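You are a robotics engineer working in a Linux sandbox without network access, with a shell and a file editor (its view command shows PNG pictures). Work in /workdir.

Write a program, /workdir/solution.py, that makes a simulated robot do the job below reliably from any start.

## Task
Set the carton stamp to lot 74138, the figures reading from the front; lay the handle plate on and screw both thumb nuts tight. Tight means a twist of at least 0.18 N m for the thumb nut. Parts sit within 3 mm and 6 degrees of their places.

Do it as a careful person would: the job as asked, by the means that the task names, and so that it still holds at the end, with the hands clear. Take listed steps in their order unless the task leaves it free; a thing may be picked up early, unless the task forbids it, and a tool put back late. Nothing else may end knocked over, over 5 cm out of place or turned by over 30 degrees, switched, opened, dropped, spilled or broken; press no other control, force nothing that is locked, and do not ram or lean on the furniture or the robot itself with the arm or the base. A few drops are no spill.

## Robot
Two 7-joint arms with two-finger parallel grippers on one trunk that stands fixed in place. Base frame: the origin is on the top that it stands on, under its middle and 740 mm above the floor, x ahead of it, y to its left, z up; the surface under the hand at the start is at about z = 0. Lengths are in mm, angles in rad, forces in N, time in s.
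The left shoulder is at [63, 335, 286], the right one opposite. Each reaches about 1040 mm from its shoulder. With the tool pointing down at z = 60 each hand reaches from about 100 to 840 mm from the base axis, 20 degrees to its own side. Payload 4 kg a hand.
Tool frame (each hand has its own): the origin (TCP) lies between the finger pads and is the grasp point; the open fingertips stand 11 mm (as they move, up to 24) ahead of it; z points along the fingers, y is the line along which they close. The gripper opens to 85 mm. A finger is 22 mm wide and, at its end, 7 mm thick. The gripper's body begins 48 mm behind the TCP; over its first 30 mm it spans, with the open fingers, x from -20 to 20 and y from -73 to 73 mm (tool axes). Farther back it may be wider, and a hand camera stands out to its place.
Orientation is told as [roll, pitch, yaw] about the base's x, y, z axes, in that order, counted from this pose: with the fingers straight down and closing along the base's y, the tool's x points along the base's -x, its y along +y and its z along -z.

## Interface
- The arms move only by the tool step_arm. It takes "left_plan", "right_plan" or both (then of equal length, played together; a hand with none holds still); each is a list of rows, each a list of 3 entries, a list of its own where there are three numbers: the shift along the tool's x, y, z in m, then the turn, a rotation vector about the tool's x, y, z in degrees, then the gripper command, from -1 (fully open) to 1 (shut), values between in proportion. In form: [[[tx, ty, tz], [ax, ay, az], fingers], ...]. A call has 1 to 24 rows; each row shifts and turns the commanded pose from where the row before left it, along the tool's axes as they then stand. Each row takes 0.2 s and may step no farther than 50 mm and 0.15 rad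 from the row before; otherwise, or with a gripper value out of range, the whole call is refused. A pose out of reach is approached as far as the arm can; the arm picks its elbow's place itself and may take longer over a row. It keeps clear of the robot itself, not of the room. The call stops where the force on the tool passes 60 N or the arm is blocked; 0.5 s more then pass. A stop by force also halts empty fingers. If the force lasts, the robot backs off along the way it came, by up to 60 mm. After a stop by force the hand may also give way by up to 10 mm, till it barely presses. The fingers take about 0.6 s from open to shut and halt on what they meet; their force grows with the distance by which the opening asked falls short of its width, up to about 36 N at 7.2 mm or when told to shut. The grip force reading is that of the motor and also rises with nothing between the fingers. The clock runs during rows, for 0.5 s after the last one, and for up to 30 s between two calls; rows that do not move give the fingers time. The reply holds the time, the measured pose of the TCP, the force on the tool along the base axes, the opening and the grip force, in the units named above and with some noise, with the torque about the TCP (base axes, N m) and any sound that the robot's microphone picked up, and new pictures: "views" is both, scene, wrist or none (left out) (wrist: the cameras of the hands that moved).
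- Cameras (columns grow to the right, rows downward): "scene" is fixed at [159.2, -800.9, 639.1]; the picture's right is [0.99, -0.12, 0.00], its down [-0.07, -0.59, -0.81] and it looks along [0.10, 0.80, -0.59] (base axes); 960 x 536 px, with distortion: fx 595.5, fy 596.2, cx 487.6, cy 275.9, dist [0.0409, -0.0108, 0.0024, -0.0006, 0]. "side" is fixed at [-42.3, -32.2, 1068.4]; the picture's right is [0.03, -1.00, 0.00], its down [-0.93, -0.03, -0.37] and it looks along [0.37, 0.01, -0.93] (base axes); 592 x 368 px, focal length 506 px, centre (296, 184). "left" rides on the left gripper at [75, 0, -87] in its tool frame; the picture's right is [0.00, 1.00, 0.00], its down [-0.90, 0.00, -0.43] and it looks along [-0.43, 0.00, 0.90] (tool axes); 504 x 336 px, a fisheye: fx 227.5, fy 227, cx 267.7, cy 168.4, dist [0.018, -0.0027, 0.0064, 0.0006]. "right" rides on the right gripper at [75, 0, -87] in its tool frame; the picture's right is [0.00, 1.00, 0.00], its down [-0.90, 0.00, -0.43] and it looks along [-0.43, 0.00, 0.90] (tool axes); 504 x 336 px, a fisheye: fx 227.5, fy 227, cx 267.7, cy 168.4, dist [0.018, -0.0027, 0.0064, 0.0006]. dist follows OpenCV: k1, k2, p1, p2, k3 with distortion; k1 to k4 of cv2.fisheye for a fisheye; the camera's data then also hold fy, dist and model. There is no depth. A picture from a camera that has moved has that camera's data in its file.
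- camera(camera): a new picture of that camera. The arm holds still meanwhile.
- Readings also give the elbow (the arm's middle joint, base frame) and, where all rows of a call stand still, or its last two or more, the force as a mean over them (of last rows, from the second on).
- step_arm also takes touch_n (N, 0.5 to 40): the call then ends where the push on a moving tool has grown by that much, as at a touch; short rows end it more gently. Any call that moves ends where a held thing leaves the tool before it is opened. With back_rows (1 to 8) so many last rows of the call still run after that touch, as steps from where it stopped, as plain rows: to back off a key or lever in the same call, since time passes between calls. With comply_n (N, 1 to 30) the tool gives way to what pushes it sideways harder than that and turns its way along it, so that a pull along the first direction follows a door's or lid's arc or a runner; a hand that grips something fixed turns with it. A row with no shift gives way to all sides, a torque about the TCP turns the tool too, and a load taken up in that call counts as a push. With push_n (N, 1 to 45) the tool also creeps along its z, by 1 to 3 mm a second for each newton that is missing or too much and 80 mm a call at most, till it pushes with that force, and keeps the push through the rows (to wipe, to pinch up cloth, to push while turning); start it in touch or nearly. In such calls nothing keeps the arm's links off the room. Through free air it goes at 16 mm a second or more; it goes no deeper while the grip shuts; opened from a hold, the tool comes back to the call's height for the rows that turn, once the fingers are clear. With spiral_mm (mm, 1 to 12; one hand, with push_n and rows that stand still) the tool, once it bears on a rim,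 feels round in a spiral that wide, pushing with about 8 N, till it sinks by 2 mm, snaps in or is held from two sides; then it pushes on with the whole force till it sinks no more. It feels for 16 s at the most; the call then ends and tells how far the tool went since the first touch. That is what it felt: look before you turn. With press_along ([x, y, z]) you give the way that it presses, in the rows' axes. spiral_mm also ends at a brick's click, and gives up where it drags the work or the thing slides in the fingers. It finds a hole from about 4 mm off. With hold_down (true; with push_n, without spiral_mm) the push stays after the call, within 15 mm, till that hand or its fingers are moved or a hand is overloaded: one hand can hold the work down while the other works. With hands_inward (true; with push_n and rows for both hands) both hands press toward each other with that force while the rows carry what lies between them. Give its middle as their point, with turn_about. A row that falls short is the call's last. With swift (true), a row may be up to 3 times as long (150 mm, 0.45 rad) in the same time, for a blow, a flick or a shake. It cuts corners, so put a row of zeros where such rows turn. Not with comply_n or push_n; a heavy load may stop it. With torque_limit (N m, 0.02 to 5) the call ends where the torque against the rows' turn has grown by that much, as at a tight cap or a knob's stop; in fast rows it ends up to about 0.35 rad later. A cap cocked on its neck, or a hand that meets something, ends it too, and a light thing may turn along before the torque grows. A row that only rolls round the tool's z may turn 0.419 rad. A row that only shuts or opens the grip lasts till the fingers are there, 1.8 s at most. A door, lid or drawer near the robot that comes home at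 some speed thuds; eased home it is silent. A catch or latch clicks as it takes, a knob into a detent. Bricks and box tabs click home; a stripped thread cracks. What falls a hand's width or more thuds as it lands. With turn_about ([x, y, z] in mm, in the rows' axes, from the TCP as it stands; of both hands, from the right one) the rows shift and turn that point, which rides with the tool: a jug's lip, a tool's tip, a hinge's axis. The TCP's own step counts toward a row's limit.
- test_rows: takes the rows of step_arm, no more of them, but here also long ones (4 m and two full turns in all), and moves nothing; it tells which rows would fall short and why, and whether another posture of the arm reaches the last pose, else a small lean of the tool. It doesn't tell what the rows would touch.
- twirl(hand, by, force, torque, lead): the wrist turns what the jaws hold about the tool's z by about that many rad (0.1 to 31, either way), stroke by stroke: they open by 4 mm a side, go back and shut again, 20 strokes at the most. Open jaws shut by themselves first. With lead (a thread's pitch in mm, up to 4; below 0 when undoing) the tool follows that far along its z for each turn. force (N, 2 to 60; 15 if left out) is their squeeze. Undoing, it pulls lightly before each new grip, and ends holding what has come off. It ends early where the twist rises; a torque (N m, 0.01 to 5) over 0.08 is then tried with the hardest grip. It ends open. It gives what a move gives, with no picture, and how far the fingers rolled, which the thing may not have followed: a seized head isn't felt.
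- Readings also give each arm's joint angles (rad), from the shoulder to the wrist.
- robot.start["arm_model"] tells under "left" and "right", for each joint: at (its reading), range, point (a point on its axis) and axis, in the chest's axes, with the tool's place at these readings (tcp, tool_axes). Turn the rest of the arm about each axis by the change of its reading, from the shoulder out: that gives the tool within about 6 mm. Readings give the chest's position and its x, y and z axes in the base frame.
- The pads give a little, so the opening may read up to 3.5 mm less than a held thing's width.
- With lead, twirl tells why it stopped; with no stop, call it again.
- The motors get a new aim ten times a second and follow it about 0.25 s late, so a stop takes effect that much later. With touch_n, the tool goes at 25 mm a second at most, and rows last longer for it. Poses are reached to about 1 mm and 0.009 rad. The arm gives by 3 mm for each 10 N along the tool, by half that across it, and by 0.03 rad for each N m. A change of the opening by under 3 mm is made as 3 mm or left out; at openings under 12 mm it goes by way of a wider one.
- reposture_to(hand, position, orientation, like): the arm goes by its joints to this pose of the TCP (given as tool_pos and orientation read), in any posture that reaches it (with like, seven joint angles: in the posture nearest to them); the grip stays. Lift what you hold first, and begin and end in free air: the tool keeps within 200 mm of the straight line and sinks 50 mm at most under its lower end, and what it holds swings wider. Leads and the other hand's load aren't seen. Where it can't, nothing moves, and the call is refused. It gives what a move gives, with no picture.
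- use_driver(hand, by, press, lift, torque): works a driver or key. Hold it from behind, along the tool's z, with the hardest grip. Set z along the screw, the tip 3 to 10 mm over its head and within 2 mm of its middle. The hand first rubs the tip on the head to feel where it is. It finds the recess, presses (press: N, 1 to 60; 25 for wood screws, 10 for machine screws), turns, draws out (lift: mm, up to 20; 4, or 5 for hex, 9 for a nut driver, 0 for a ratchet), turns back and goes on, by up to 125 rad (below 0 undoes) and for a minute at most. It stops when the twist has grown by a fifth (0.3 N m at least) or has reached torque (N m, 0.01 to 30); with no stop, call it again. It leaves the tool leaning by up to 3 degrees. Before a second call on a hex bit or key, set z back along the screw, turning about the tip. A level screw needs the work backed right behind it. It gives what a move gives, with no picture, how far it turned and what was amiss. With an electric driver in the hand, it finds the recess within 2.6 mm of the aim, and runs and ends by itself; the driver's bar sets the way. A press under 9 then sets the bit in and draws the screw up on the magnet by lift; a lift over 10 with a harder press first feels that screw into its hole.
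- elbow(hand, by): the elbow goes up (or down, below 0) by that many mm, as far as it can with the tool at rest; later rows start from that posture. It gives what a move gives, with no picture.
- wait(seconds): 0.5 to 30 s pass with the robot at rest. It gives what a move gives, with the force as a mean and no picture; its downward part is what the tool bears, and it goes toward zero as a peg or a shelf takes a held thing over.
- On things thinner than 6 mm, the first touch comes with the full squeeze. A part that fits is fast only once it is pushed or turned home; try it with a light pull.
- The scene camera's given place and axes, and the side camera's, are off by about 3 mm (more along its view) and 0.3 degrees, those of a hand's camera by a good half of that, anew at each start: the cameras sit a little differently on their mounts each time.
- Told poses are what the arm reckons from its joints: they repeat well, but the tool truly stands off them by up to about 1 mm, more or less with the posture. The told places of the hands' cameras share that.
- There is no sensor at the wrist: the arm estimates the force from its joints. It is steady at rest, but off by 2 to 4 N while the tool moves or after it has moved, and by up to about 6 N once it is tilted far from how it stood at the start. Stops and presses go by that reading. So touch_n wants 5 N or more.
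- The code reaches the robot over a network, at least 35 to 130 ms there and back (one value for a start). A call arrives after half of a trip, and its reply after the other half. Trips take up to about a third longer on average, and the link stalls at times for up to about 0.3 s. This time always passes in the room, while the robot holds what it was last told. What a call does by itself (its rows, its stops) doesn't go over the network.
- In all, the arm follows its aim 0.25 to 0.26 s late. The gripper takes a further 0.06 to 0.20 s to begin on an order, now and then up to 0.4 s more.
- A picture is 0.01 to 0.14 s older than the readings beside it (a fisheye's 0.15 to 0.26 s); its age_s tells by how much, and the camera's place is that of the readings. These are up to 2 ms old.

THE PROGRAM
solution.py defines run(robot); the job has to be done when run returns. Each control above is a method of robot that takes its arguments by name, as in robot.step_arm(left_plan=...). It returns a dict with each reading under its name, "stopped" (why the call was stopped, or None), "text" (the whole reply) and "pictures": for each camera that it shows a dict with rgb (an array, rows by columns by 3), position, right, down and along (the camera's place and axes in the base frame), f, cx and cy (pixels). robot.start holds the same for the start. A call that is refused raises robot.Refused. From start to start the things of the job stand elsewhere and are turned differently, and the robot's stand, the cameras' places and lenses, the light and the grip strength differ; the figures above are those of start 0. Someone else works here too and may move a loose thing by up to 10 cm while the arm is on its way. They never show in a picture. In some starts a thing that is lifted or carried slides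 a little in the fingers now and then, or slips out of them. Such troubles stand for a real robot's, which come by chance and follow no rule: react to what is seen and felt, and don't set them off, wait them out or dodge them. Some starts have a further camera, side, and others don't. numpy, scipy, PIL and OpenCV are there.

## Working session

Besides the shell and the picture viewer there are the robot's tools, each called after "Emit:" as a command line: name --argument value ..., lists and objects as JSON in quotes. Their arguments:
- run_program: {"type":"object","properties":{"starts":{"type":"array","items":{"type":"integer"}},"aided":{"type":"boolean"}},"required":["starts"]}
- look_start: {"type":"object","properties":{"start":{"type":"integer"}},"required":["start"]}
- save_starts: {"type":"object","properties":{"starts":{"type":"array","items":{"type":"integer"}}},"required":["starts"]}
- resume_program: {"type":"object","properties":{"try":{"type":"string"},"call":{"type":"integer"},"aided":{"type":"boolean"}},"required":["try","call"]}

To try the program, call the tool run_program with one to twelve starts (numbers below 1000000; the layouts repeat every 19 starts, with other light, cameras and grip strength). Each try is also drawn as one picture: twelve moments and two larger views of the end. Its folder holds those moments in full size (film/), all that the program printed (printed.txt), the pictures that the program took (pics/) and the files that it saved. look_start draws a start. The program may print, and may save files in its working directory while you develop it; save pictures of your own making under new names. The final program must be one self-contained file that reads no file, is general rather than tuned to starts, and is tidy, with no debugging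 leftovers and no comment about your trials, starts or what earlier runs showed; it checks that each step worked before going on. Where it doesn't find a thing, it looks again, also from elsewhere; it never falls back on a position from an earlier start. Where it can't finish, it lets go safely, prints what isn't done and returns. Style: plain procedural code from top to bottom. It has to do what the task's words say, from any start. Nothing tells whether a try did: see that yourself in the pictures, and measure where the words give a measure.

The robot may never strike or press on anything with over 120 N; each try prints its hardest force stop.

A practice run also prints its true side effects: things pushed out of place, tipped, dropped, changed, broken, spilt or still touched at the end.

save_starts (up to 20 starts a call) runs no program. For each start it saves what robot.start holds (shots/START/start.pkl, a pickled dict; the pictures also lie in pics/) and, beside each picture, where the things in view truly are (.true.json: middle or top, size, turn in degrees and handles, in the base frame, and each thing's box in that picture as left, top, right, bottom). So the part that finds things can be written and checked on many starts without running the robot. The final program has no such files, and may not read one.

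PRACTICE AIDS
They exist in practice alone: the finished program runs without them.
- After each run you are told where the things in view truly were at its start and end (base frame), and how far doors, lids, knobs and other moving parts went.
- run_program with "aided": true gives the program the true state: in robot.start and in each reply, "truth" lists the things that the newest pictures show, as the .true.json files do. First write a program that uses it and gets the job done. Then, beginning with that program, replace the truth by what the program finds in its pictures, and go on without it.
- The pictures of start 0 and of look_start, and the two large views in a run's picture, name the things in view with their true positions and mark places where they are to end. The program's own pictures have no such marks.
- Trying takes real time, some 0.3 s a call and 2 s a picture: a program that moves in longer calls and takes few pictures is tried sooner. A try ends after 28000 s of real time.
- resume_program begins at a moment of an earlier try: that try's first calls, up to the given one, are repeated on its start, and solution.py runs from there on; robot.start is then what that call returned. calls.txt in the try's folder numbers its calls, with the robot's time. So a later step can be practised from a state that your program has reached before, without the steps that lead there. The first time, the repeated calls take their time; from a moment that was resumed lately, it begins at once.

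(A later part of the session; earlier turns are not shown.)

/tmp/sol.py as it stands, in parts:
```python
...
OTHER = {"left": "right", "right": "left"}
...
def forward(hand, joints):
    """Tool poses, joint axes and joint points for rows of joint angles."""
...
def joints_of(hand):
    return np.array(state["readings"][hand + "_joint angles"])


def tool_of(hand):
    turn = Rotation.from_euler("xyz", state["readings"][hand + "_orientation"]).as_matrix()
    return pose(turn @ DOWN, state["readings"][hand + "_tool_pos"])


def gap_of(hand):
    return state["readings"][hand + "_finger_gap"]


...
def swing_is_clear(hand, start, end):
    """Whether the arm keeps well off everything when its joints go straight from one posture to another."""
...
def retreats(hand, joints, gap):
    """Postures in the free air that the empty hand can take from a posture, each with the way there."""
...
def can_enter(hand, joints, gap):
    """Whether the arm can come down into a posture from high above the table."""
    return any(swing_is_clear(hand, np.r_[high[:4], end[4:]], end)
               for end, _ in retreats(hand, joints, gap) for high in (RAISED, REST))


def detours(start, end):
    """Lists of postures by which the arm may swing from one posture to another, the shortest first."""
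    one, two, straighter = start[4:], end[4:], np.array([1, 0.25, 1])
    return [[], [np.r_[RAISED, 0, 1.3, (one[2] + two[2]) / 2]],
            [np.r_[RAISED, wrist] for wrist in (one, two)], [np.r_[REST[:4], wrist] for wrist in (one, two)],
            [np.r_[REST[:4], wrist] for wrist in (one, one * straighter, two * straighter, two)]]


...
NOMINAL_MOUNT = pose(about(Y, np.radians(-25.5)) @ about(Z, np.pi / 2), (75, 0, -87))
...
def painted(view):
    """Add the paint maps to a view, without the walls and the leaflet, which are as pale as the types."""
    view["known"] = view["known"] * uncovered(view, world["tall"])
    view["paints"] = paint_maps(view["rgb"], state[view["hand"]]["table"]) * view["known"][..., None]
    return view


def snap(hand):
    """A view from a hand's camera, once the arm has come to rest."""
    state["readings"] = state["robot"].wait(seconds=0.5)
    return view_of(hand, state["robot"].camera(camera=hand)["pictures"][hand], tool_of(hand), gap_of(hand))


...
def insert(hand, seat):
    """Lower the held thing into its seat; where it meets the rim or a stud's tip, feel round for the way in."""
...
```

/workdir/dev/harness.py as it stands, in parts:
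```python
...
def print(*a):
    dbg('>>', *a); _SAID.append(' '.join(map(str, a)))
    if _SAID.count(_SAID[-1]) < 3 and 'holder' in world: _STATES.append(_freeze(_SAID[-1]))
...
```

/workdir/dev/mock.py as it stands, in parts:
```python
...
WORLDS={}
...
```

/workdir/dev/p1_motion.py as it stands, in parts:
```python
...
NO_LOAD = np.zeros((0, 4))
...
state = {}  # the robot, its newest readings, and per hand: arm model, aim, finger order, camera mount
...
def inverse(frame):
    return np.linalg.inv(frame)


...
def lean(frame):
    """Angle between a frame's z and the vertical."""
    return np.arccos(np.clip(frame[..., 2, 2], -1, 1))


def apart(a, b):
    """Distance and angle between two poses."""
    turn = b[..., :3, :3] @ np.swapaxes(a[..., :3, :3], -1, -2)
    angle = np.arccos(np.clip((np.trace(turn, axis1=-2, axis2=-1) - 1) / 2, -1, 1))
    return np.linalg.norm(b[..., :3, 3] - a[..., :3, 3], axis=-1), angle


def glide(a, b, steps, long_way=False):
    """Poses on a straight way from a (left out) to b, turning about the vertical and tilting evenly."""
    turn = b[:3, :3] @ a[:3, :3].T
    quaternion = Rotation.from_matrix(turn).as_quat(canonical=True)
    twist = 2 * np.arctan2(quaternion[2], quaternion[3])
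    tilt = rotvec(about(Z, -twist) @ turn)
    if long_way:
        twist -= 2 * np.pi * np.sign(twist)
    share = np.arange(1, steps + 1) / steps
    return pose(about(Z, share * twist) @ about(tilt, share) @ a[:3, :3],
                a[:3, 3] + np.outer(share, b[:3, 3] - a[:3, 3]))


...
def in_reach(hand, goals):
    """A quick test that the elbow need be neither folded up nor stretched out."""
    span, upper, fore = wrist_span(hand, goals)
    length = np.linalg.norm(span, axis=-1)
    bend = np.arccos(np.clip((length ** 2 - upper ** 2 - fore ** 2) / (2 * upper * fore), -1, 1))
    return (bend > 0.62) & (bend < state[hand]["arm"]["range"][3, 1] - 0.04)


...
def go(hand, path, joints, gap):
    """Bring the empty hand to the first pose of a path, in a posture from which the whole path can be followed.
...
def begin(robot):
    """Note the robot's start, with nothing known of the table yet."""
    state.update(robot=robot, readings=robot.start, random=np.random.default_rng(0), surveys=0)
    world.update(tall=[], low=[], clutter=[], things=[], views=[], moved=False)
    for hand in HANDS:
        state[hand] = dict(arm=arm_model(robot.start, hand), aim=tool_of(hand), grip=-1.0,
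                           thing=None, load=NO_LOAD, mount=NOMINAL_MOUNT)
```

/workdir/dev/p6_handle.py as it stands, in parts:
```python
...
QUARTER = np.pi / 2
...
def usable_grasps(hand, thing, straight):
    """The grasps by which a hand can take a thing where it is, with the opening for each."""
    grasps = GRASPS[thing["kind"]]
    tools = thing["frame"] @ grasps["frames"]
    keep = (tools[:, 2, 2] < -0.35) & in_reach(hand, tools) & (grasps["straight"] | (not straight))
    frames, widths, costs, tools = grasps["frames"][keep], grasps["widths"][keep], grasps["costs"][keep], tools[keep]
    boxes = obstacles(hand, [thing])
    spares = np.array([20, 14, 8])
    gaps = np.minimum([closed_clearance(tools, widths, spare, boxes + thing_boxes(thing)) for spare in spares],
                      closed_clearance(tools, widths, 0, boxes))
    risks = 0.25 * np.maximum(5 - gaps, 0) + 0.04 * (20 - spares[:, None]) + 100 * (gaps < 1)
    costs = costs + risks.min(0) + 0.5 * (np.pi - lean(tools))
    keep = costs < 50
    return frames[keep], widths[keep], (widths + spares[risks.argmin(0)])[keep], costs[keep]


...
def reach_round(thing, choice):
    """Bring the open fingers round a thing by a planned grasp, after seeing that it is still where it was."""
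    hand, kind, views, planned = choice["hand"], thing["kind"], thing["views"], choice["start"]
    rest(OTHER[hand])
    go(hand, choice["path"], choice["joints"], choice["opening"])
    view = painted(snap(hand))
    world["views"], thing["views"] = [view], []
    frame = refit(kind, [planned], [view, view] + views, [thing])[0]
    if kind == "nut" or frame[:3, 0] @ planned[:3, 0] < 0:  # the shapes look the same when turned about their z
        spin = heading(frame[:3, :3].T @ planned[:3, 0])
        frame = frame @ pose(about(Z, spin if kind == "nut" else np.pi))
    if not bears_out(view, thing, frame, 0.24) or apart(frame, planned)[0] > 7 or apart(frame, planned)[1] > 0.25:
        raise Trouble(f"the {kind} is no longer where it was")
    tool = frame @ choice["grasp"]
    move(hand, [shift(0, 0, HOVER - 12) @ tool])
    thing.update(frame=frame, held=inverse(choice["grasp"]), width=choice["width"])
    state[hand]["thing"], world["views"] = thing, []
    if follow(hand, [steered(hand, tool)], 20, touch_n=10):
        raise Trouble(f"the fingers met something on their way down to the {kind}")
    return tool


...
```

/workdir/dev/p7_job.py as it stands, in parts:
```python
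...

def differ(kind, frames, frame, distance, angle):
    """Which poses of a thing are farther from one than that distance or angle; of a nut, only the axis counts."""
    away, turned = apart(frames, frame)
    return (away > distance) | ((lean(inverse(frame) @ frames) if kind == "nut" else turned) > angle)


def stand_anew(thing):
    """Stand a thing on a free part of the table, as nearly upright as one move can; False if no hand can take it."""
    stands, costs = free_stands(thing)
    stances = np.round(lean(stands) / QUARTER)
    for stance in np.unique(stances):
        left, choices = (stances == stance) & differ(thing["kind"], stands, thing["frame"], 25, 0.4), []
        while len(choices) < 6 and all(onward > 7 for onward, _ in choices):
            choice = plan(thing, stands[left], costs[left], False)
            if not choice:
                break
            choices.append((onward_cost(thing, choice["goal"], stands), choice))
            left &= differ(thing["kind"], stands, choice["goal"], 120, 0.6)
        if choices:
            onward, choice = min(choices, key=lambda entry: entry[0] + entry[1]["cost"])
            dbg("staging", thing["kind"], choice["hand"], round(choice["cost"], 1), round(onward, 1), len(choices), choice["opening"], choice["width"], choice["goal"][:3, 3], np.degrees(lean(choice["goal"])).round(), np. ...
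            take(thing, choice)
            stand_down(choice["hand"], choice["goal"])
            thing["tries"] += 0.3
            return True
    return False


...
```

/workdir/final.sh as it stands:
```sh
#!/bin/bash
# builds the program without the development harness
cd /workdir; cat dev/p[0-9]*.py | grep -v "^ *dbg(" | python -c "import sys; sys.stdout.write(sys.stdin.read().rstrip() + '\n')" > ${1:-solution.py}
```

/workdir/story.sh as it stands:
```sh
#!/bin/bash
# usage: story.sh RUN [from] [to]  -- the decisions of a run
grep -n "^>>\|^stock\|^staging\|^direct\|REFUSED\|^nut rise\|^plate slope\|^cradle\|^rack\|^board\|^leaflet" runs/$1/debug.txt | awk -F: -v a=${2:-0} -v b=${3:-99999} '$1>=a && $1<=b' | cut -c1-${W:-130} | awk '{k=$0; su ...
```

Emit:
resume_program --try "030_start2014" --call 567 --aided true

```text
start 2014: the program ran to its end; ended at 3173 s after 1305 calls; force stops 0; side effects: none; picture: runs/032_start2014/film.png
truly, at the start (base frame, mm): figure seven type middle [453.0, 288.0, 10.0], turned 23.0 degrees; figure four type middle [372.0, 218.0, 31.0], turned -78.0 degrees; figure one type middle [310.0, 402.0, 13.0], turned 21.0 degrees; figure three type middle [217.0, 259.0, 10.0], turned 177.0 degrees; figure eight type middle [314.0, 154.0, 31.0], turned -78.0 degrees; handle plate middle [275.0, -249.0, 43.0], turned 172.0 degrees; thumb nut middle [279.0, -382.0, 11.0], turned -65.0 degrees; thumb nut middle [396.0, -166.0, 12.0], turned -125.0 degrees; stamp leaflet middle [575.0, -35.0, 133.0], turned -85.0 degrees; figure zero type middle [352.0, 316.0, 31.0], turned -78.0 degrees; figure five type middle [294.0, 252.0, 31.0], turned -78.0 degrees; figure two type middle [383.0, 169.0,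 31.0], turned -78.0 degrees; type holder middle [348.0, -20.0, 41.0], turned -90.0 degrees; type rack middle [333.0, 235.0, 11.0], turned -78.0 degrees; setting cradle middle [348.0, -20.0, 12.0], turned -90.0 degrees; stamp parts board middle [342.0, -274.0, 9.0], turned -95.0 degrees
truly, at the end (base frame, mm): figure seven type middle [348.0, 21.0, 27.0], turned -90.0 degrees; figure four type middle [348.0, 0.0, 27.0], turned -90.0 degrees; figure one type middle [348.0, -21.0, 27.0], turned -90.0 degrees; figure three type middle [348.0, -42.0, 27.0], turned -90.0 degrees; figure eight type middle [347.0, -63.0, 27.0], turned -90.0 degrees; handle plate middle [348.0, -21.0, 78.0], turned 90.0 degrees; thumb nut middle [348.0, -101.0, 63.0], turned -68.0 degrees; thumb nut middle [348.0, 59.0, 62.0], turned 156.0 degrees
truly, parts that move: left box-seven latch turns from 0 (shut) to 170 (open) degrees: 170 at the start, 170 to 170 on the way, 170 at the end
real 2871 cpu 476 MB 675 | a nut is missing; looking over the table again | nuts started False
```

```bash
cd /workdir; W=170 ./story.sh 032_start2014 | head -70; ls runs | tail -5
```

```text
20:cradle [347.94 -20.97  -0.25] -89.9 [0.58 0.61] [1.19 0.71]
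21:board [ 342.33 -275.64    0.32] -94.5 [0.62 0.87] [1.49 0.75 0.77 0.79]
22:rack [332.08 232.76  -1.07] -78.0 [0.47 0.42] [0.89 0.59 0.56 0.56]
23:leaflet [480.52 -44.96   1.26] -84.6 [0.55 0.44] [1.   0.64 0.42 0.88 0.91 0.62]
31:stock plate [346.62 -22.08  77.5 ] 0 None 1.02 True
43:stock nut [ 270.28 -424.92    7.51] 180 None 1.96 True
44:>> no camera can be brought to look there
67:stock nut [ 15.56 314.17  13.9 ] 90 None 1.3 False
70:>> the right arm cannot follow its path
152:stock nut [  20.04 -348.11    7.5 ] 0 None 1.25 False
164:stock type [382.52 168.71  30.6 ] 0 2 1.1 True
170:stock type [351.24 315.75  30.65] 0 0 1.05 True
176:stock type [292.81 251.98  30.63] 0 5 0.99 True
186:stock type [337.62 -11.18  35.85] 90 None 0.82 True
215:stock type [535.57 168.03  19.4 ] 0 None 0.52 False
250:stock type [ 531.1  -248.09   18.65] 63 None 0.47 True
282:stock type [272.73 251.52  27.4 ] 0 None 0.42 False
308:stock type [351.68 -20.53  26.5 ] 0 None 0.39 False
323:stock type [346.73 -63.16  26.5 ] 0 None 0.36 False
359:stock type [291.52  88.28  42.4 ] 0 None 0.36 False
360:staging nut left 10.4 5.3 1 47.8 27.8 [ 220.  -100.    13.9] 90.0 [60. 30.]
388:staging nut left 4.7 0.5 1 47.8 27.8 [220.   20.    7.5] 0.0 [29.14 60.  ]
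392:>> the left arm cannot follow its path
393:staging nut left 4.7 1.6 1 47.8 27.8 [220.   40.    7.5] 0.0 [29.14 60.  ]
395:>> the left arm cannot follow its path
396:staging nut left 4.5 2.5 1 47.8 27.8 [220.   20.    7.5] 0.0 [29.14 60.  ]
398:>> the left arm cannot follow its path
417:staging nut right 5.0 1.0 1 47.8 27.8 [ 220.  -100.     7.5] 0.0 [30. 60.]
448:direct nut None right 1.6 47.8
505:>> the nut does not go into its seat
525:direct nut None right 1.7 47.8
582:>> the nut does not go into its seat
602:direct nut None right 1.3 47.8
659:>> the nut does not go into its seat
679:direct nut None right 3.6 47.8
736:>> the nut does not go into its seat
756:>> a nut is missing; looking over the table again
845:stock nut [251.76  61.01  64.12] 27 None 1.87 False
846:>> no camera can be brought to look there
862:stock nut [ 11.66 340.11  13.9 ] 90 None 0.95 False
869:stock nut [348.    59.85  62.74] 0 None 0.84 True
954:stock nut [374.57 324.74  40.03] 34 None 0.81 False
998:stock type [273.09 243.63  27.4 ] 180 None 0.59 False
1027:stock type [386.62 302.6   12.85] 90 None 0.58 False
1059:stock type [346.99  22.    26.49] 0 None 0.46 False
1121:stock type [383.   172.44  41.4 ] 180 None 0.37 True
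1193:stock type [220.2  78.4  19.4] 0 None 0.37 False
1194:nut rise 1.5417938269169795
1195:>> a nut is missing; looking over the table again
1219:stock nut [221.43  80.63   7.54] 0 None 1.88 True
1237:stock type [ 544.51 -241.75   19.41] 0 None 0.61 True
1258:stock type [484.95 175.47  19.4 ] 0 None 0.4 False
1288:stock type [ 303.41 -246.84   27.4 ] 180 None 0.35 False
1289:nut rise 1.5417938269169795
1290:direct nut None right 0.6 47.8
1323:nut rise 1.5417938269169795
1324:nut rise 8.200276525027164
1344:>> nuts started False
030_start2014
030_start2015
030_start2016
030_start2017
032_start2014
```

```bash
cd /workdir && sed -n 360,450p runs/032_start2014/debug.txt | cut -c1-200
```

```text
staging nut left 10.4 5.3 1 47.8 27.8 [ 220.  -100.    13.9] 90.0 [60. 30.]
   [398] t=1558.8 step_arm l  p=[375.5, -91.9, 103.0] o=[-0.349, 0.003, -1.572] gap=48.4 g=0.0 F=[-1.6, 2.7, 0.9]
   [399] t=1560.9 step_arm l  p=[376.5, -92.0, 170.3] o=[-0.345, 0.002, -1.573] gap=48.4 g=0.1 F=[-1.1, 2.6, 0.5]
   [400] t=1567.2 reposture_to l  p=[304.0, -412.0, 260.8] o=[-0.001, 1.045, 2.028] gap=48.4 g=0.1 F=[-2.0, 0.9, -2.3] [ 1.55  0.71  0.38  1.55 -0.02 -0.11 -0.27]
   [402] t=1568.9 step_arm l  p=[263.8, -411.9, 73.7] o=[-0.001, 1.049, 2.03] gap=48.4 g=0.1 F=[-1.5, -1.0, -1.5]
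   [403] t=1570.0 wait r {'seconds': 0.5} p=[443.5, -328.1, 858.7] o=[0.906, 1.105, -2.18] gap=85.2 g=0.0 F=[1.2, 0.4, 1.5]
    agree nut [ 270.01 -424.55    7.49] 180.0 [0.55 1.1 ]
   [405] t=1570.9 step_arm l  p=[262.9, -411.1, 61.7] o=[0.0, 1.046, 2.03] gap=48.4 g=0.0 F=[-3.1, 1.0, -0.3]
   [406] t=1573.0 step_arm l {'touch_n': 10} p=[264.2, -411.3, 22.2] o=[-0.002, 1.046, 2.03] gap=48.4 g=0.1 F=[-2.9, 0.8, -1.8]
   [407] t=1574.2 step_arm l  p=[264.4, -411.4, 22.5] o=[0.002, 1.045, 2.041] gap=26.0 g=26.7 F=[-2.0, 1.9, -1.5]
   [408] t=1575.3 step_arm l  p=[263.8, -411.3, 73.1] o=[0.002, 1.044, 2.04] gap=26.0 g=26.6 F=[-2.5, 2.3, -1.8]
   [409] t=1576.4 wait r {'seconds': 0.5} p=[443.5, -328.1, 858.7] o=[0.906, 1.105, -2.18] gap=85.2 g=0.1 F=[1.1, 0.6, 1.5]
  in hand nut [-0.02 -0.02  0.02] [-0.01  0.   -0.  ] 0.56 0.56 [ 270.29 -424.22   57.86]
   [412] t=1580.7 step_arm l  p=[228.1, -112.7, 52.5] o=[0.0, -0.524, 2.093] gap=26.0 g=26.9 F=[0.1, 2.1, 0.5]
   [413] t=1581.8 wait r {'seconds': 0.5} p=[443.5, -328.1, 858.7] o=[0.906, 1.105, -2.18] gap=85.2 g=0.2 F=[1.1, 0.5, 1.4]
  in hand nut [ 0.01 -0.    0.02] [ 0.   -0.02  0.  ] 0.48 0.48 [220.77 -99.92  38.11]
   [415] t=1583.5 step_arm l  p=[227.3, -112.9, 49.4] o=[0.0, -0.524, 2.093] gap=26.0 g=26.2 F=[-0.3, 1.1, 1.0]
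   [416] t=1584.7 step_arm l {'touch_n': 6} p=[227.5, -112.7, 34.3] o=[0.0, -0.525, 2.093] gap=26.0 g=26.9 F=[-0.1, 1.1, 1.1]
   [417] t=1586.3 step_arm l {'touch_n': 6} p=[227.8, -112.6, 29.1] o=[0.0, -0.524, 2.093] gap=26.0 g=26.4 F=[-0.2, 1.5, 0.6]
   [418] t=1587.5 step_arm l  p=[227.8, -112.5, 29.0] o=[0.0, -0.524, 2.093] gap=42.0 g=0.0 F=[-0.2, 1.7, 0.9]
   [419] t=1588.7 step_arm l  p=[227.5, -112.5, 79.4] o=[0.0, -0.522, 2.092] gap=42.0 g=0.0 F=[-1.1, 1.7, 1.7]
   [420] t=1590.1 step_arm l  p=[227.5, -112.5, 78.9] o=[0.0, -0.523, 2.093] gap=85.2 g=0.0 F=[-1.3, 1.8, 1.9]
   [422] t=1591.8 step_arm l  p=[223.1, -104.6, 78.2] o=[-0.002, -0.003, 2.096] gap=85.2 g=0.1 F=[-1.7, 1.7, 1.7]
   [423] t=1592.9 wait r {'seconds': 0.5} p=[443.5, -328.0, 858.7] o=[0.906, 1.103, -2.18] gap=85.2 g=0.1 F=[1.5, 0.7, 1.8]
   [426] t=1595.7 step_arm l  p=[175.1, -38.8, 77.7] o=[0.0, 0.0, 1.047] gap=85.2 g=0.1 F=[-2.9, 3.3, 2.5]
   [427] t=1596.7 wait r {'seconds': 0.5} p=[443.5, -328.0, 858.7] o=[0.906, 1.105, -2.18] gap=85.2 g=0.1 F=[1.7, 0.4, 1.8]
    agree nut [220.79 -98.83  12.59] 89.1 [0.41 0.34]
    agree nut [220.79 -98.83  12.59] 89.1 [0.49 0.42]
staging nut left 4.7 0.5 1 47.8 27.8 [220.   20.    7.5] 0.0 [29.14 60.  ]
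   [429] t=1602.1 step_arm l  p=[175.2, -39.0, 77.6] o=[0.0, 0.0, 1.047] gap=48.4 g=0.1 F=[-2.7, 2.7, 2.4]
   [430] t=1604.6 step_arm l  p=[175.3, -38.8, 171.6] o=[-0.002, 0.002, 1.047] gap=48.4 g=0.0 F=[-2.6, 0.2, 0.7]
   [431] t=1615.0 reposture_to l  p=[211.5, -82.7, 170.5] o=[0.18, -0.483, -1.44] gap=48.4 g=0.1 F=[-1.4, 0.2, -0.7] [ 1.76  0.27  0.56  2.27 -0.38  0.14 -2.63]
>> the left arm cannot follow its path
staging nut left 4.7 1.6 1 47.8 27.8 [220.   40.    7.5] 0.0 [29.14 60.  ]
   [432] t=1620.2 reposture_to l  p=[210.8, -81.6, 170.5] o=[0.191, -0.475, -1.463] gap=48.4 g=0.0 F=[-0.3, 0.3, 0.4] [ 1.77  0.27  0.57  2.27 -0.37  0.15 -2.63]
>> the left arm cannot follow its path
staging nut left 4.5 2.5 1 47.8 27.8 [220.   20.    7.5] 0.0 [29.14 60.  ]
   [433] t=1624.8 reposture_to l  p=[211.8, -83.0, 170.5] o=[0.181, -0.475, -1.44] gap=48.4 g=0.0 F=[-0.9, 0.3, 0.6] [ 1.77  0.27  0.58  2.26 -0.37  0.16 -2.64]
>> the left arm cannot follow its path
slide left [220.79 -98.83  12.59] [-23.1   -9.57   0.  ] [[  0.5    0.87   0.   220.87]
 [  0.87  -0.5    0.   -97.3 ]
 [  0.     0.    -1.    50.57]
 [  0.     0.     0.     1.  ]]
   [434] t=1626.7 step_arm l  p=[211.7, -82.9, 170.4] o=[0.181, -0.475, -1.44] gap=0.0 g=21.5 F=[-1.0, 0.1, 0.8]
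   [436] t=1628.7 step_arm l  p=[221.1, -97.8, 100.8] o=[0.0, 0.002, -2.1] gap=0.0 g=21.7 F=[-1.2, 1.4, 3.0]
   [437] t=1629.5 step_arm l  p=[221.3, -97.3, 60.7] o=[0.0, 0.0, -2.096] gap=0.0 g=21.9 F=[-2.1, 1.7, 1.2]
   [438] t=1631.4 step_arm l {'touch_n': 6} p=[220.9, -96.8, 49.8] o=[0.0, 0.0, -2.096] gap=0.0 g=21.5 F=[-2.1, 1.5, 2.9] stopped in row 6 (left hand): the force on the tool changed by as much as was 
   [439] t=1633.7 step_arm l {'push_n': 10, 'press_along': [-0.0, -0.0, 0.9999999999999999]} p=[199.6, -108.2, 50.0] o=[0.009, 0.0, -2.094] gap=0.0 g=21.8 F=[0.1, 2.0, 9.5]
   [440] t=1634.9 step_arm l  p=[197.7, -106.3, 96.1] o=[0.002, -0.003, -2.094] gap=0.0 g=21.3 F=[-2.4, 2.2, 1.2]
   [441] t=1636.6 step_arm l  p=[198.1, -106.4, 96.1] o=[0.002, -0.003, -2.094] gap=85.2 g=0.1 F=[-2.0, 2.2, 1.4]
   [443] t=1637.7 step_arm l  p=[242.7, -169.0, 69.8] o=[-0.002, -0.002, -2.094] gap=85.2 g=0.1 F=[-2.3, 1.9, -0.9]
   [444] t=1639.2 wait r {'seconds': 1} p=[443.5, -328.1, 858.7] o=[0.906, 1.105, -2.18] gap=85.2 g=0.0 F=[2.4, 0.4, 1.3]
   [445] t=1640.3 wait r {'seconds': 0.5} p=[443.5, -328.1, 858.7] o=[0.906, 1.105, -2.18] gap=85.2 g=0.1 F=[2.4, 0.4, 1.3]
   [448] t=1642.2 step_arm l  p=[128.5, -137.9, 70.3] o=[-0.002, -0.002, -1.568] gap=85.2 g=0.1 F=[-2.8, 0.6, -0.5]
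   [449] t=1643.3 wait r {'seconds': 0.5} p=[443.5, -328.1, 858.7] o=[0.906, 1.105, -2.18] gap=85.2 g=0.1 F=[2.3, 0.3, 1.4]
    agree nut [ 210.79 -105.13   13.87] 90.0 [0.59 0.25]
    agree nut [ 210.79 -105.13   13.87] 90.0 [0.47 0.36]
staging nut right 5.0 1.0 1 47.8 27.8 [ 220.  -100.     7.5] 0.0 [30. 60.]
   [451] t=1648.5 step_arm l  p=[129.2, -138.7, 166.3] o=[-0.004, -0.007, -1.649] gap=85.2 g=0.0 F=[-1.9, 1.3, 1.3]
   [452] t=1655.2 reposture_to l  p=[477.6, -35.3, 500.4] o=[0.464, 0.445, -3.072] gap=85.2 g=0.0 F=[-2.5, 2.1, -1.3] [ 0.87  0.14  0.24  1.28 -0.13  1.1  -0.59]
   [453] t=1662.0 reposture_to l  p=[443.3, 328.6, 859.5] o=[-1.286, 0.068, 1.588] gap=85.2 g=0.1 F=[-2.2, -0.6, -1.0] [ 0.01 -0.24  0.01  0.89  0.    1.21  1.5 ]
   [454] t=1663.2 step_arm r  p=[443.5, -328.1, 858.7] o=[0.906, 1.105, -2.18] gap=48.4 g=0.0 F=[2.5, 0.0, 1.2]
   [455] t=1666.2 reposture_to r  p=[447.4, -63.2, 424.7] o=[0.333, 0.236, -1.997] gap=48.4 g=0.0 F=[1.7, 0.7, 0.4] [ 0.43  0.13 -0.37  1.43  0.29  1.26  0.28]
   [456] t=1668.3 reposture_to r  p=[202.0, -89.3, 169.8] o=[0.004, -0.525, -1.064] gap=48.4 g=0.1 F=[2.8, 1.3, 1.1] [ 0.94  0.51 -0.64  1.97  0.56  1.31  0.2 ]
   [458] t=1669.3 step_arm r  p=[201.9, -89.1, 81.8] o=[0.001, -0.529, -1.07] gap=48.4 g=0.0 F=[2.1, 0.5, 1.0]
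   [459] t=1670.4 wait r {'seconds': 0.5} p=[202.1, -89.2, 82.3] o=[0.003, -0.524, -1.068] gap=48.4 g=0.1 F=[2.5, 0.6, 0.8]
    agree nut [ 211.63 -104.73   13.82] 90.0 [0.71 0.34]
   [461] t=1671.4 step_arm r  p=[203.0, -88.7, 69.3] o=[0.003, -0.525, -1.068] gap=48.4 g=0.1 F=[2.4, -0.1, 1.6]
   [462] t=1673.5 step_arm r {'touch_n': 10} p=[202.0, -89.1, 31.9] o=[-0.003, -0.524, -1.059] gap=48.4 g=0.1 F=[1.9, 1.0, 0.7]
   [463] t=1674.7 step_arm r  p=[201.8, -89.0, 32.2] o=[-0.003, -0.524, -1.059] gap=26.0 g=26.4 F=[1.3, 0.8, 2.7]
   [464] t=1675.8 step_arm r  p=[202.5, -88.6, 82.0] o=[-0.003, -0.524, -1.059] gap=26.0 g=26.5 F=[2.4, 0.3, -1.5]
   [465] t=1676.9 wait r {'seconds': 0.5} p=[202.5, -88.6, 81.9] o=[-0.003, -0.524, -1.059] gap=26.0 g=26.9 F=[2.0, 0.6, -1.5]
  in hand nut [ 0.6  -0.01  0.04] [-0.01 -0.04 -0.  ] 0.68 0.68 [ 211.16 -104.2    63.48]
   [468] t=1681.1 step_arm r  p=[229.6, -116.6, 50.2] o=[-0.002, 1.047, -1.051] gap=26.0 g=27.2 F=[2.0, 0.0, 3.4]
   [469] t=1682.2 wait r {'seconds': 0.5} p=[229.4, -116.5, 50.3] o=[-0.002, 1.047, -1.051] gap=26.0 g=26.9 F=[2.2, 0.1, 2.8]
  in hand nut [ 0.19 -0.01  0.02] [-0.01 -0.03 -0.  ] 0.78 0.78 [ 220.13 -100.45   32.62]
   [471] t=1683.2 step_arm r  p=[229.7, -116.6, 44.9] o=[-0.002, 1.049, -1.051] gap=26.0 g=26.6 F=[1.0, 0.4, 2.7]
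   [472] t=1684.3 step_arm r {'touch_n': 6} p=[229.6, -116.2, 31.5] o=[-0.003, 1.047, -1.051] gap=26.0 g=26.9 F=[0.8, 0.0, 2.4]
   [473] t=1685.9 step_arm r {'touch_n': 6} p=[229.3, -116.3, 26.0] o=[-0.003, 1.049, -1.051] gap=26.0 g=26.6 F=[2.0, -0.1, 3.9]
   [474] t=1687.1 step_arm r  p=[230.2, -116.2, 24.9] o=[-0.003, 1.049, -1.051] gap=42.0 g=0.1 F=[1.9, 1.0, 2.1]
   [475] t=1688.4 step_arm r  p=[229.9, -116.6, 75.5] o=[-0.002, 1.047, -1.051] gap=42.0 g=0.1 F=[2.1, 0.4, 1.7]
   [476] t=1689.7 step_arm r  p=[229.9, -116.7, 75.2] o=[-0.003, 1.049, -1.051] gap=84.8 g=0.0 F=[2.0, 0.5, 1.7]
   [478] t=1693.2 step_arm r  p=[249.8, -31.0, 71.1] o=[-0.002, 0.0, 0.0] gap=84.8 g=0.2 F=[1.0, 0.8, 1.7]
   [479] t=1694.3 wait r {'seconds': 0.5} p=[249.9, -31.5, 71.3] o=[0.0, 0.0, 0.0] gap=84.8 g=0.1 F=[0.7, 0.8, 1.8]
   [482] t=1696.3 step_arm r  p=[280.3, -145.4, 70.9] o=[0.005, -0.005, 0.527] gap=84.8 g=0.1 F=[1.2, 1.4, 0.4]
   [483] t=1697.3 wait r {'seconds': 0.5} p=[280.4, -145.4, 70.7] o=[0.003, -0.004, 0.524] gap=84.8 g=0.1 F=[1.5, 1.3, 0.7]
    agree nut [ 219.86 -100.25    7.54] 0.0 [0.73 1.  ]
    agree nut [ 219.86 -100.25    7.54] 0.0 [0.72 0.96]
direct nut None right 1.6 47.8
   [485] t=1700.5 step_arm r  p=[280.4, -145.4, 70.7] o=[0.003, -0.006, 0.524] gap=48.0 g=0.2 F=[1.4, 1.4, 0.6]
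   [487] t=1701.5 step_arm r  p=[220.1, -100.0, 78.6] o=[-0.005, -0.003, 0.462] gap=48.0 g=0.0 F=[2.1, -0.5, 1.3]
```

```bash
cd /workdir && python - <<'E'
def sub(p,old,new):
    s=open(p).read(); assert s.count(old)==1,(p,old,s.count(old)); open(p,'w').write(s.replace(old,new))
sub('dev/p7_job.py','''def differ(kind, frames, frame, distance, angle):
    """Which poses of a thing are farther from one than that distance or angle; of a nut, only the axis counts."""
    away, turned = apart(frames, frame)
    return (away > distance) | ((lean(inverse(frame) @ frames) if kind == "nut" else turned) > angle)


''','')
sub('dev/p1_motion.py','''def glide(a, b, steps, long_way=False):''','''def differ(frames, frame, distance, angle, is_round=False):
    """Which poses lie farther from one than that distance or angle; of a round thing, only the z axis counts."""
    away, turned = apart(frames, frame)
    return (away > distance) | ((lean(inverse(frame) @ frames) if is_round else turned) > angle)


def glide(a, b, steps, long_way=False):''')
sub('dev/p7_job.py','''    stances = np.round(lean(stands) / QUARTER)
''','''    stances, is_round = np.round(lean(stands) / QUARTER), thing["kind"] == "nut"
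''')
sub('dev/p7_job.py','differ(thing["kind"], stands, thing["frame"], 25, 0.4)','differ(stands, thing["frame"], 25, 0.4, is_round)')
sub('dev/p7_job.py','differ(thing["kind"], stands, choice["goal"], 120, 0.6)','differ(stands, choice["goal"], 120, 0.6, is_round)')
sub('dev/p1_motion.py','''                           thing=None, load=NO_LOAD, mount=NOMINAL_MOUNT)''','''                           thing=None, load=NO_LOAD, mount=NOMINAL_MOUNT, unreached=[])''')
sub('dev/p6_handle.py','''    keep = (tools[:, 2, 2] < -0.35) & in_reach(hand, tools) & (grasps["straight"] | (not straight))
''','''    keep = (tools[:, 2, 2] < -0.35) & in_reach(hand, tools) & (grasps["straight"] | (not straight))
    for tool in state[hand]["unreached"]:
        keep &= differ(tools, tool, 25, 0.6)
''')
sub('dev/p6_handle.py','''    go(hand, choice["path"], choice["joints"], choice["opening"])
    view = painted(snap(hand))
''','''    try:
        go(hand, choice["path"], choice["joints"], choice["opening"])
    except Trouble:
        state[hand]["unreached"] = state[hand]["unreached"][-3:] + [planned @ choice["grasp"]]
        raise
    view = painted(snap(hand))
''')
E
export OMP_NUM_THREADS=1; timeout 570 python dev/drop.py 15:nut:x:90:2 6:nut:x:180:1 7:nut:x:90:2 0:nut:x:180:3 3:nut:x:180:3 5:nut:x:180:3 11:nut:x:90:3 12:nut:x:90:3 14:nut:x:90:3 17:nut:x:90:3 1:type:x:180:1 4:type:x:180:1 8:type:x:180:2 10:type:x:90:1 12:type:y:90:1 15:type:x:180:1 17:type:x:270:1 0:plate:x:86:1 9:plate:x:0:1 15:plate:x:274:1 2>&1 | cut -c1-220
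```

```text
15:nut:x:90:2 OK  [ 314. -175.   14.] sta sta sta sta sli sta sta sli sta dir cpu49 the left arm finds no way to another pos x5 | slid x18
6:nut:x:180:1 OK  [ 282. -119.    8.] sta sta sta dir cpu24 the right arm cannot follow its path
7:nut:x:90:2 OK  [281.  35.  14.] sta sta dir cpu16 the left arm cannot follow its path
0:nut:x:180:3 OK  [ 223. -224.    8.] sta sta dir cpu20 
3:nut:x:180:3 OK  [ 229. -165.    8.] sta sta dir cpu22 
5:nut:x:180:3 OK  [ 276. -354.   16.] sta sta dir cpu23 
11:nut:x:90:3 OK  [ 320. -232.   22.] sta dir cpu13 
12:nut:x:90:3 OK  [168. -75.  14.] sta sta dir cpu20 
14:nut:x:90:3 OK  [ 418. -303.   14.] sta sta dir cpu21 
17:nut:x:90:3 OK  [418.  55.  14.] sta sta dir cpu19 
1:type:x:180:1 OK  [192.  75.  19.] sta sta dir cpu14 
4:type:x:180:1 OK  [194. 117.  19.] sta sta dir cpu25 
8:type:x:180:2 OK  [451. 264.  19.] sta sta dir cpu11 
10:type:x:90:1 OK  [ 176. -154.   13.] sta dir cpu10 
12:type:y:90:1 OK  [350.  75.  10.] sta sta dir cpu11 
15:type:x:180:1 OK  [166. -39.  19.] sta sta sta dir cpu35 
17:type:x:270:1 OK  [252. 178.  13.] sta dir cpu8 
0:plate:x:86:1 OK  [ 227. -212.   15.] sta dir cpu9 
9:plate:x:0:1 OK  [ 291. -169.   32.] dir cpu5 
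15:plate:x:274:1 OK  [ 357. -573.   15.] sta dir cpu11 
```

```bash
cd /workdir && export OMP_NUM_THREADS=1; cat > /tmp/t.py <<'E'
import sys; sys.path.insert(0,'/workdir/dev')
import mock, off, runpy, traceback
src=off.source
def source():
    m=src(); st=m.swings_to; np=m.np
    def g(hand,joints,first):
        try: return st(hand,joints,first)
        except m.Trouble:
            print('FAILED', [f.name for f in traceback.extract_stack()[-5:-1]], hand, 'now', m.joints_of(hand), m.tool_of(hand)[:3,3], 'want', joints, m.forward(hand,joints)[0][0][:3,3], m.gap_of(hand))
            A=list(m.retreats(hand, m.joints_of(hand), m.gap_of(hand))); B=list(m.retreats(hand,joints,m.gap_of(hand)))
            print(len(A),len(B), [m.can_enter(hand,j,m.gap_of(hand)) for j in (m.joints_of(hand),joints)], m.joints_of(m.OTHER[hand]))
            for a,_ in A[:2]:
              for b,_ in B[:2]:
                for d in m.detours(a,b):
                    S=[a,*d,b]; print('   ',[bool(m.swing_is_clear(hand,x,y)) for x,y in zip(S,S[1:])],end='')
                print()
            raise
    m.swings_to=g; return m
off.source=source; mock.source=source
sys.argv=['drop','15:nut:x:90:2']
runpy.run_path('/workdir/dev/drop.py',run_name='__main__')
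E
python /tmp/t.py | cut -c1-220; python - <<'E'
import sys; sys.path.insert(0,'/workdir/dev')
from mock import *
for b in WORLDS[15]['world']['tall']: print(b[0][:3,3].round(), np.degrees(np.arctan2(b[0][1,0],b[0][0,0])).round(), b[1])
E
```

```text
FAILED ['take', 'reach_round', 'go', 'repose'] left now [ 0.61  0.42  0.3   2.32  2.86 -0.44  0.97] [334.98 219.75  74.95] want [ 1.29  0.75  0.54  2.28  0.75  0.59 -2.59] [370.45 263.46  80.5 ] 47.79999999999999
1 6 [False, True] [ 0.   -0.25  0.    0.9   0.    1.2  -1.91]
    [False]    [False, False]    [False, False, True]    [False, False, False]    [False, True, False, False, False]
    [False]    [False, True]    [False, False, True]    [False, False, False]    [False, True, False, False, False]
FAILED ['take', 'reach_round', 'rest', 'repose'] left now [ 0.61  0.42  0.3   2.32  2.86 -0.44  0.97] [334.98 219.75  74.95] want [ 0.   -0.25  0.    0.9   0.    1.2   0.97] [443.7  328.57 858.57] 47.79999999999999
1 1 [False, True] [ 0.   -0.25  0.    0.9   0.    1.2  -1.91]
    [False]    [False, True]    [False, False, True]    [False, False, True]    [False, True, False, True, True]
FAILED ['take', 'reach_round', 'go', 'repose'] left now [ 0.61  0.42  0.3   2.32  2.86 -0.44  0.97] [334.98 219.75  74.95] want [ 0.27  0.64 -0.6   2.29  1.18  0.95  0.26] [370.11 262.88  78.18] 47.79999999999999
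1 6 [False, True] [ 0.   -0.25  0.    0.9   0.    1.2  -1.91]
    [False]    [False, True]    [False, False, True]    [False, False, True]    [False, True, False, False, True]
    [False]    [False, True]    [False, False, True]    [False, False, True]    [False, True, False, False, True]
FAILED ['take', 'reach_round', 'rest', 'repose'] left now [ 0.27  0.53  0.29  2.06  2.87 -0.58  1.25] [437.02 306.54  74.95] want [ 0.   -0.25  0.    0.9   0.    1.2   1.25] [443.7  328.56 858.56] 85.0
3 1 [True, True] [ 0.   -0.25  0.    0.9   0.    1.2  -1.91]
    [False]    [False, True]    [False, False, True]    [False, False, True]    [False, False, False, True, True]
    [False]    [False, True]    [True, False, True]    [False, False, True]    [False, False, True, True, True]
FAILED ['take', 'reach_round', 'rest', 'repose'] left now [ 0.27  0.53  0.29  2.06  2.87 -0.58  1.25] [437.02 306.54  74.95] want [ 0.   -0.25  0.    0.9   0.    1.2   1.25] [443.7  328.56 858.56] 85.0
3 1 [True, True] [ 0.   -0.25  0.    0.9   0.    1.2  -1.91]
    [False]    [False, True]    [False, False, True]    [False, False, True]    [False, False, False, True, True]
    [False]    [False, True]    [True, False, True]    [False, False, True]    [False, False, True, True, True]
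15:nut:x:90:2 OK  [ 314. -175.   14.] sta sta sta sta sli sta sta sli sta dir cpu51 the left arm finds no way to another pos x5 | slid x18
[456. -64. 129.] -87.0 [213. 156.  13.]
[512. -61.  61.] -87.0 [213.  60.  60.]
[688.   0. 500.] 0.0 [  50. 1500. 1500.]
[  0. 485. 500.] 0.0 [1500.   50. 1500.]
```

```bash
cd /workdir && export OMP_NUM_THREADS=1; timeout 570 python dev/mock.py 0 2 6 9 15 17 4:1 12:2 2>&1 | cut -c1-260; ./final.sh /tmp/final.py; python /tmp/unused.py; awk 'length>120' /tmp/final.py; diff final_v2.py /tmp/final.py
```

```text
0 ran done 8 sim990 cpu53 sw16 
2 ran done 8 sim999 cpu56 sw18 HIT-8.3@[401. 482. 330.]
6 ran done 8 sim1023 cpu47 sw13 
9 ran done 8 sim883 cpu34 sw18 no hand can take the type where it lies | HIT-1.4@[206. 288.  52.] | slid x14
15 ran done 8 sim1035 cpu59 sw29 
17 ran done 8 sim850 cpu28 sw21 
4:1 ran done 8 sim1292 cpu129 sw23 
12:2 ran done 8 sim1095 cpu81 sw20 
unused top ['run']
lathe UNDEFINED {'x', 'y'}
2163 lines
99a100,105
> def differ(frames, frame, distance, angle, is_round=False):
>     """Which poses lie farther from one than that distance or angle; of a round thing, only the z axis counts."""
>     away, turned = apart(frames, frame)
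>     return (away > distance) | ((lean(inverse(frame) @ frames) if is_round else turned) > angle)
> 
> 
587c593
<                            thing=None, load=NO_LOAD, mount=NOMINAL_MOUNT)
---
>                            thing=None, load=NO_LOAD, mount=NOMINAL_MOUNT, unreached=[])
1548a1555,1556
> NUT_HOLDS = ([(about(Z, i * np.pi / 12), (0, 0, 2), 27.8, 0) for i in range(24)]  # by its rim
>              + [(about(X, turn), (0, 0, 0), 15.0, 1.5) for turn in (QUARTER, -QUARTER)])  # by its faces
1553,1554c1561,1562
<     nut=grasps_of("nut", [(about(Z, i * np.pi / 12), (0, 0, 2), 27.8, 0) for i in range(24)],
<                   range(-180, 180, 15), [(0, 6, 0), (0, 3, 0.4), (0, 0, 1.2)]),
---
>     nut=grasps_of("nut", NUT_HOLDS, range(-180, 180, 15),
>                   [(0, 6, 0), (0, 3, 0.4), (0, 0, 1.2), (8, 2.5, 1), (-8, 2.5, 1), (5.5, 0.5, 1.4), (-5.5, 0.5, 1.4)]),
1558,1559c1566,1567
<     type=[(np.eye(3), 0)] + [(about(axis, QUARTER), 4) for axis in (X, Y, -X, -Y)],
<     nut=[(np.eye(3), 0), (about(X, QUARTER), 6), (about(X, -QUARTER), 6)],
---
>     type=[(np.eye(3), 0), (about(X, np.pi), 8)] + [(about(axis, QUARTER), 4) for axis in (X, Y, -X, -Y)],
>     nut=[(np.eye(3), 0), (about(Y, np.pi), 9), (about(Y, QUARTER), 6), (about(Y, -QUARTER), 6)],
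1613a1622,1623
>     for tool in state[hand]["unreached"]:
>         keep &= differ(tools, tool, 25, 0.6)
1648,1649c1658,1662
<     picks, places = thing["frame"] @ frames, goals[:, None] @ frames
<     loads = moved_spheres(inverse(frames), outline_spheres(thing["kind"]))
---
>     picks = thing["frame"] @ frames
>     if thing["kind"] == "nut":  # it is round, so its y is taken to lie across the fingers, however they hold it
>         across = np.where(widths[:, None] > 20, frames[:, :3, 1], frames[:, :3, 0])
>         frames = pose(about(Z, QUARTER - heading(across))) @ frames
>     places, loads = goals[:, None] @ frames, moved_spheres(inverse(frames), outline_spheres(thing["kind"]))
1670c1683
<                             goal=end, path=paths[i], joints=joints)
---
>                             start=picks[hold] @ inverse(frames[hold]), goal=end, path=paths[i], joints=joints)
1715c1728
<     hand, kind, views, planned = choice["hand"], thing["kind"], thing["views"], thing["frame"]
---
>     hand, kind, views, planned = choice["hand"], thing["kind"], thing["views"], choice["start"]
1717c1730,1734
<     go(hand, choice["path"], choice["joints"], choice["opening"])
---
>     try:
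>         go(hand, choice["path"], choice["joints"], choice["opening"])
>     except Trouble:
>         state[hand]["unreached"] = state[hand]["unreached"][-3:] + [planned @ choice["grasp"]]
>         raise
1909c1926
<     """What the next move of a thing would cost if it stood in that pose: to its seat, or from lying to upright."""
---
>     """What the next move of a thing would cost if it stood in that pose: to its seat, or toward being upright."""
1911c1928
<     goals = entries(thing) if is_upright(thing) else stands[lean(stands) < 0.1]
---
>     goals = entries(thing) if is_upright(thing) else stands[lean(stands) < lean(frame) - 1]
1918c1935
<     """Stand a thing on a free part of the table, upright if one move can do that; False if no hand can take it."""
---
>     """Stand a thing on a free part of the table, as nearly upright as one move can; False if no hand can take it."""
1920,1922c1937,1939
<     distance, angle = apart(stands, thing["frame"])
<     for stance in (lean(stands) < 0.1, lean(stands) > 0.1):
<         left, choices = stance & ((distance > 25) | (angle > 0.4)), []
---
>     stances, is_round = np.round(lean(stands) / QUARTER), thing["kind"] == "nut"
>     for stance in np.unique(stances):
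>         left, choices = (stances == stance) & differ(stands, thing["frame"], 25, 0.4, is_round), []
1928,1929c1945
<             away, turned = apart(stands, choice["goal"])
<             left &= (away > 120) | (turned > 0.6)
---
>             left &= differ(stands, choice["goal"], 120, 0.6, is_round)
```

```bash
cd /workdir && ./final.sh && cp solution.py final_v3.py && grep -c dbg solution.py
```

```text
0
```

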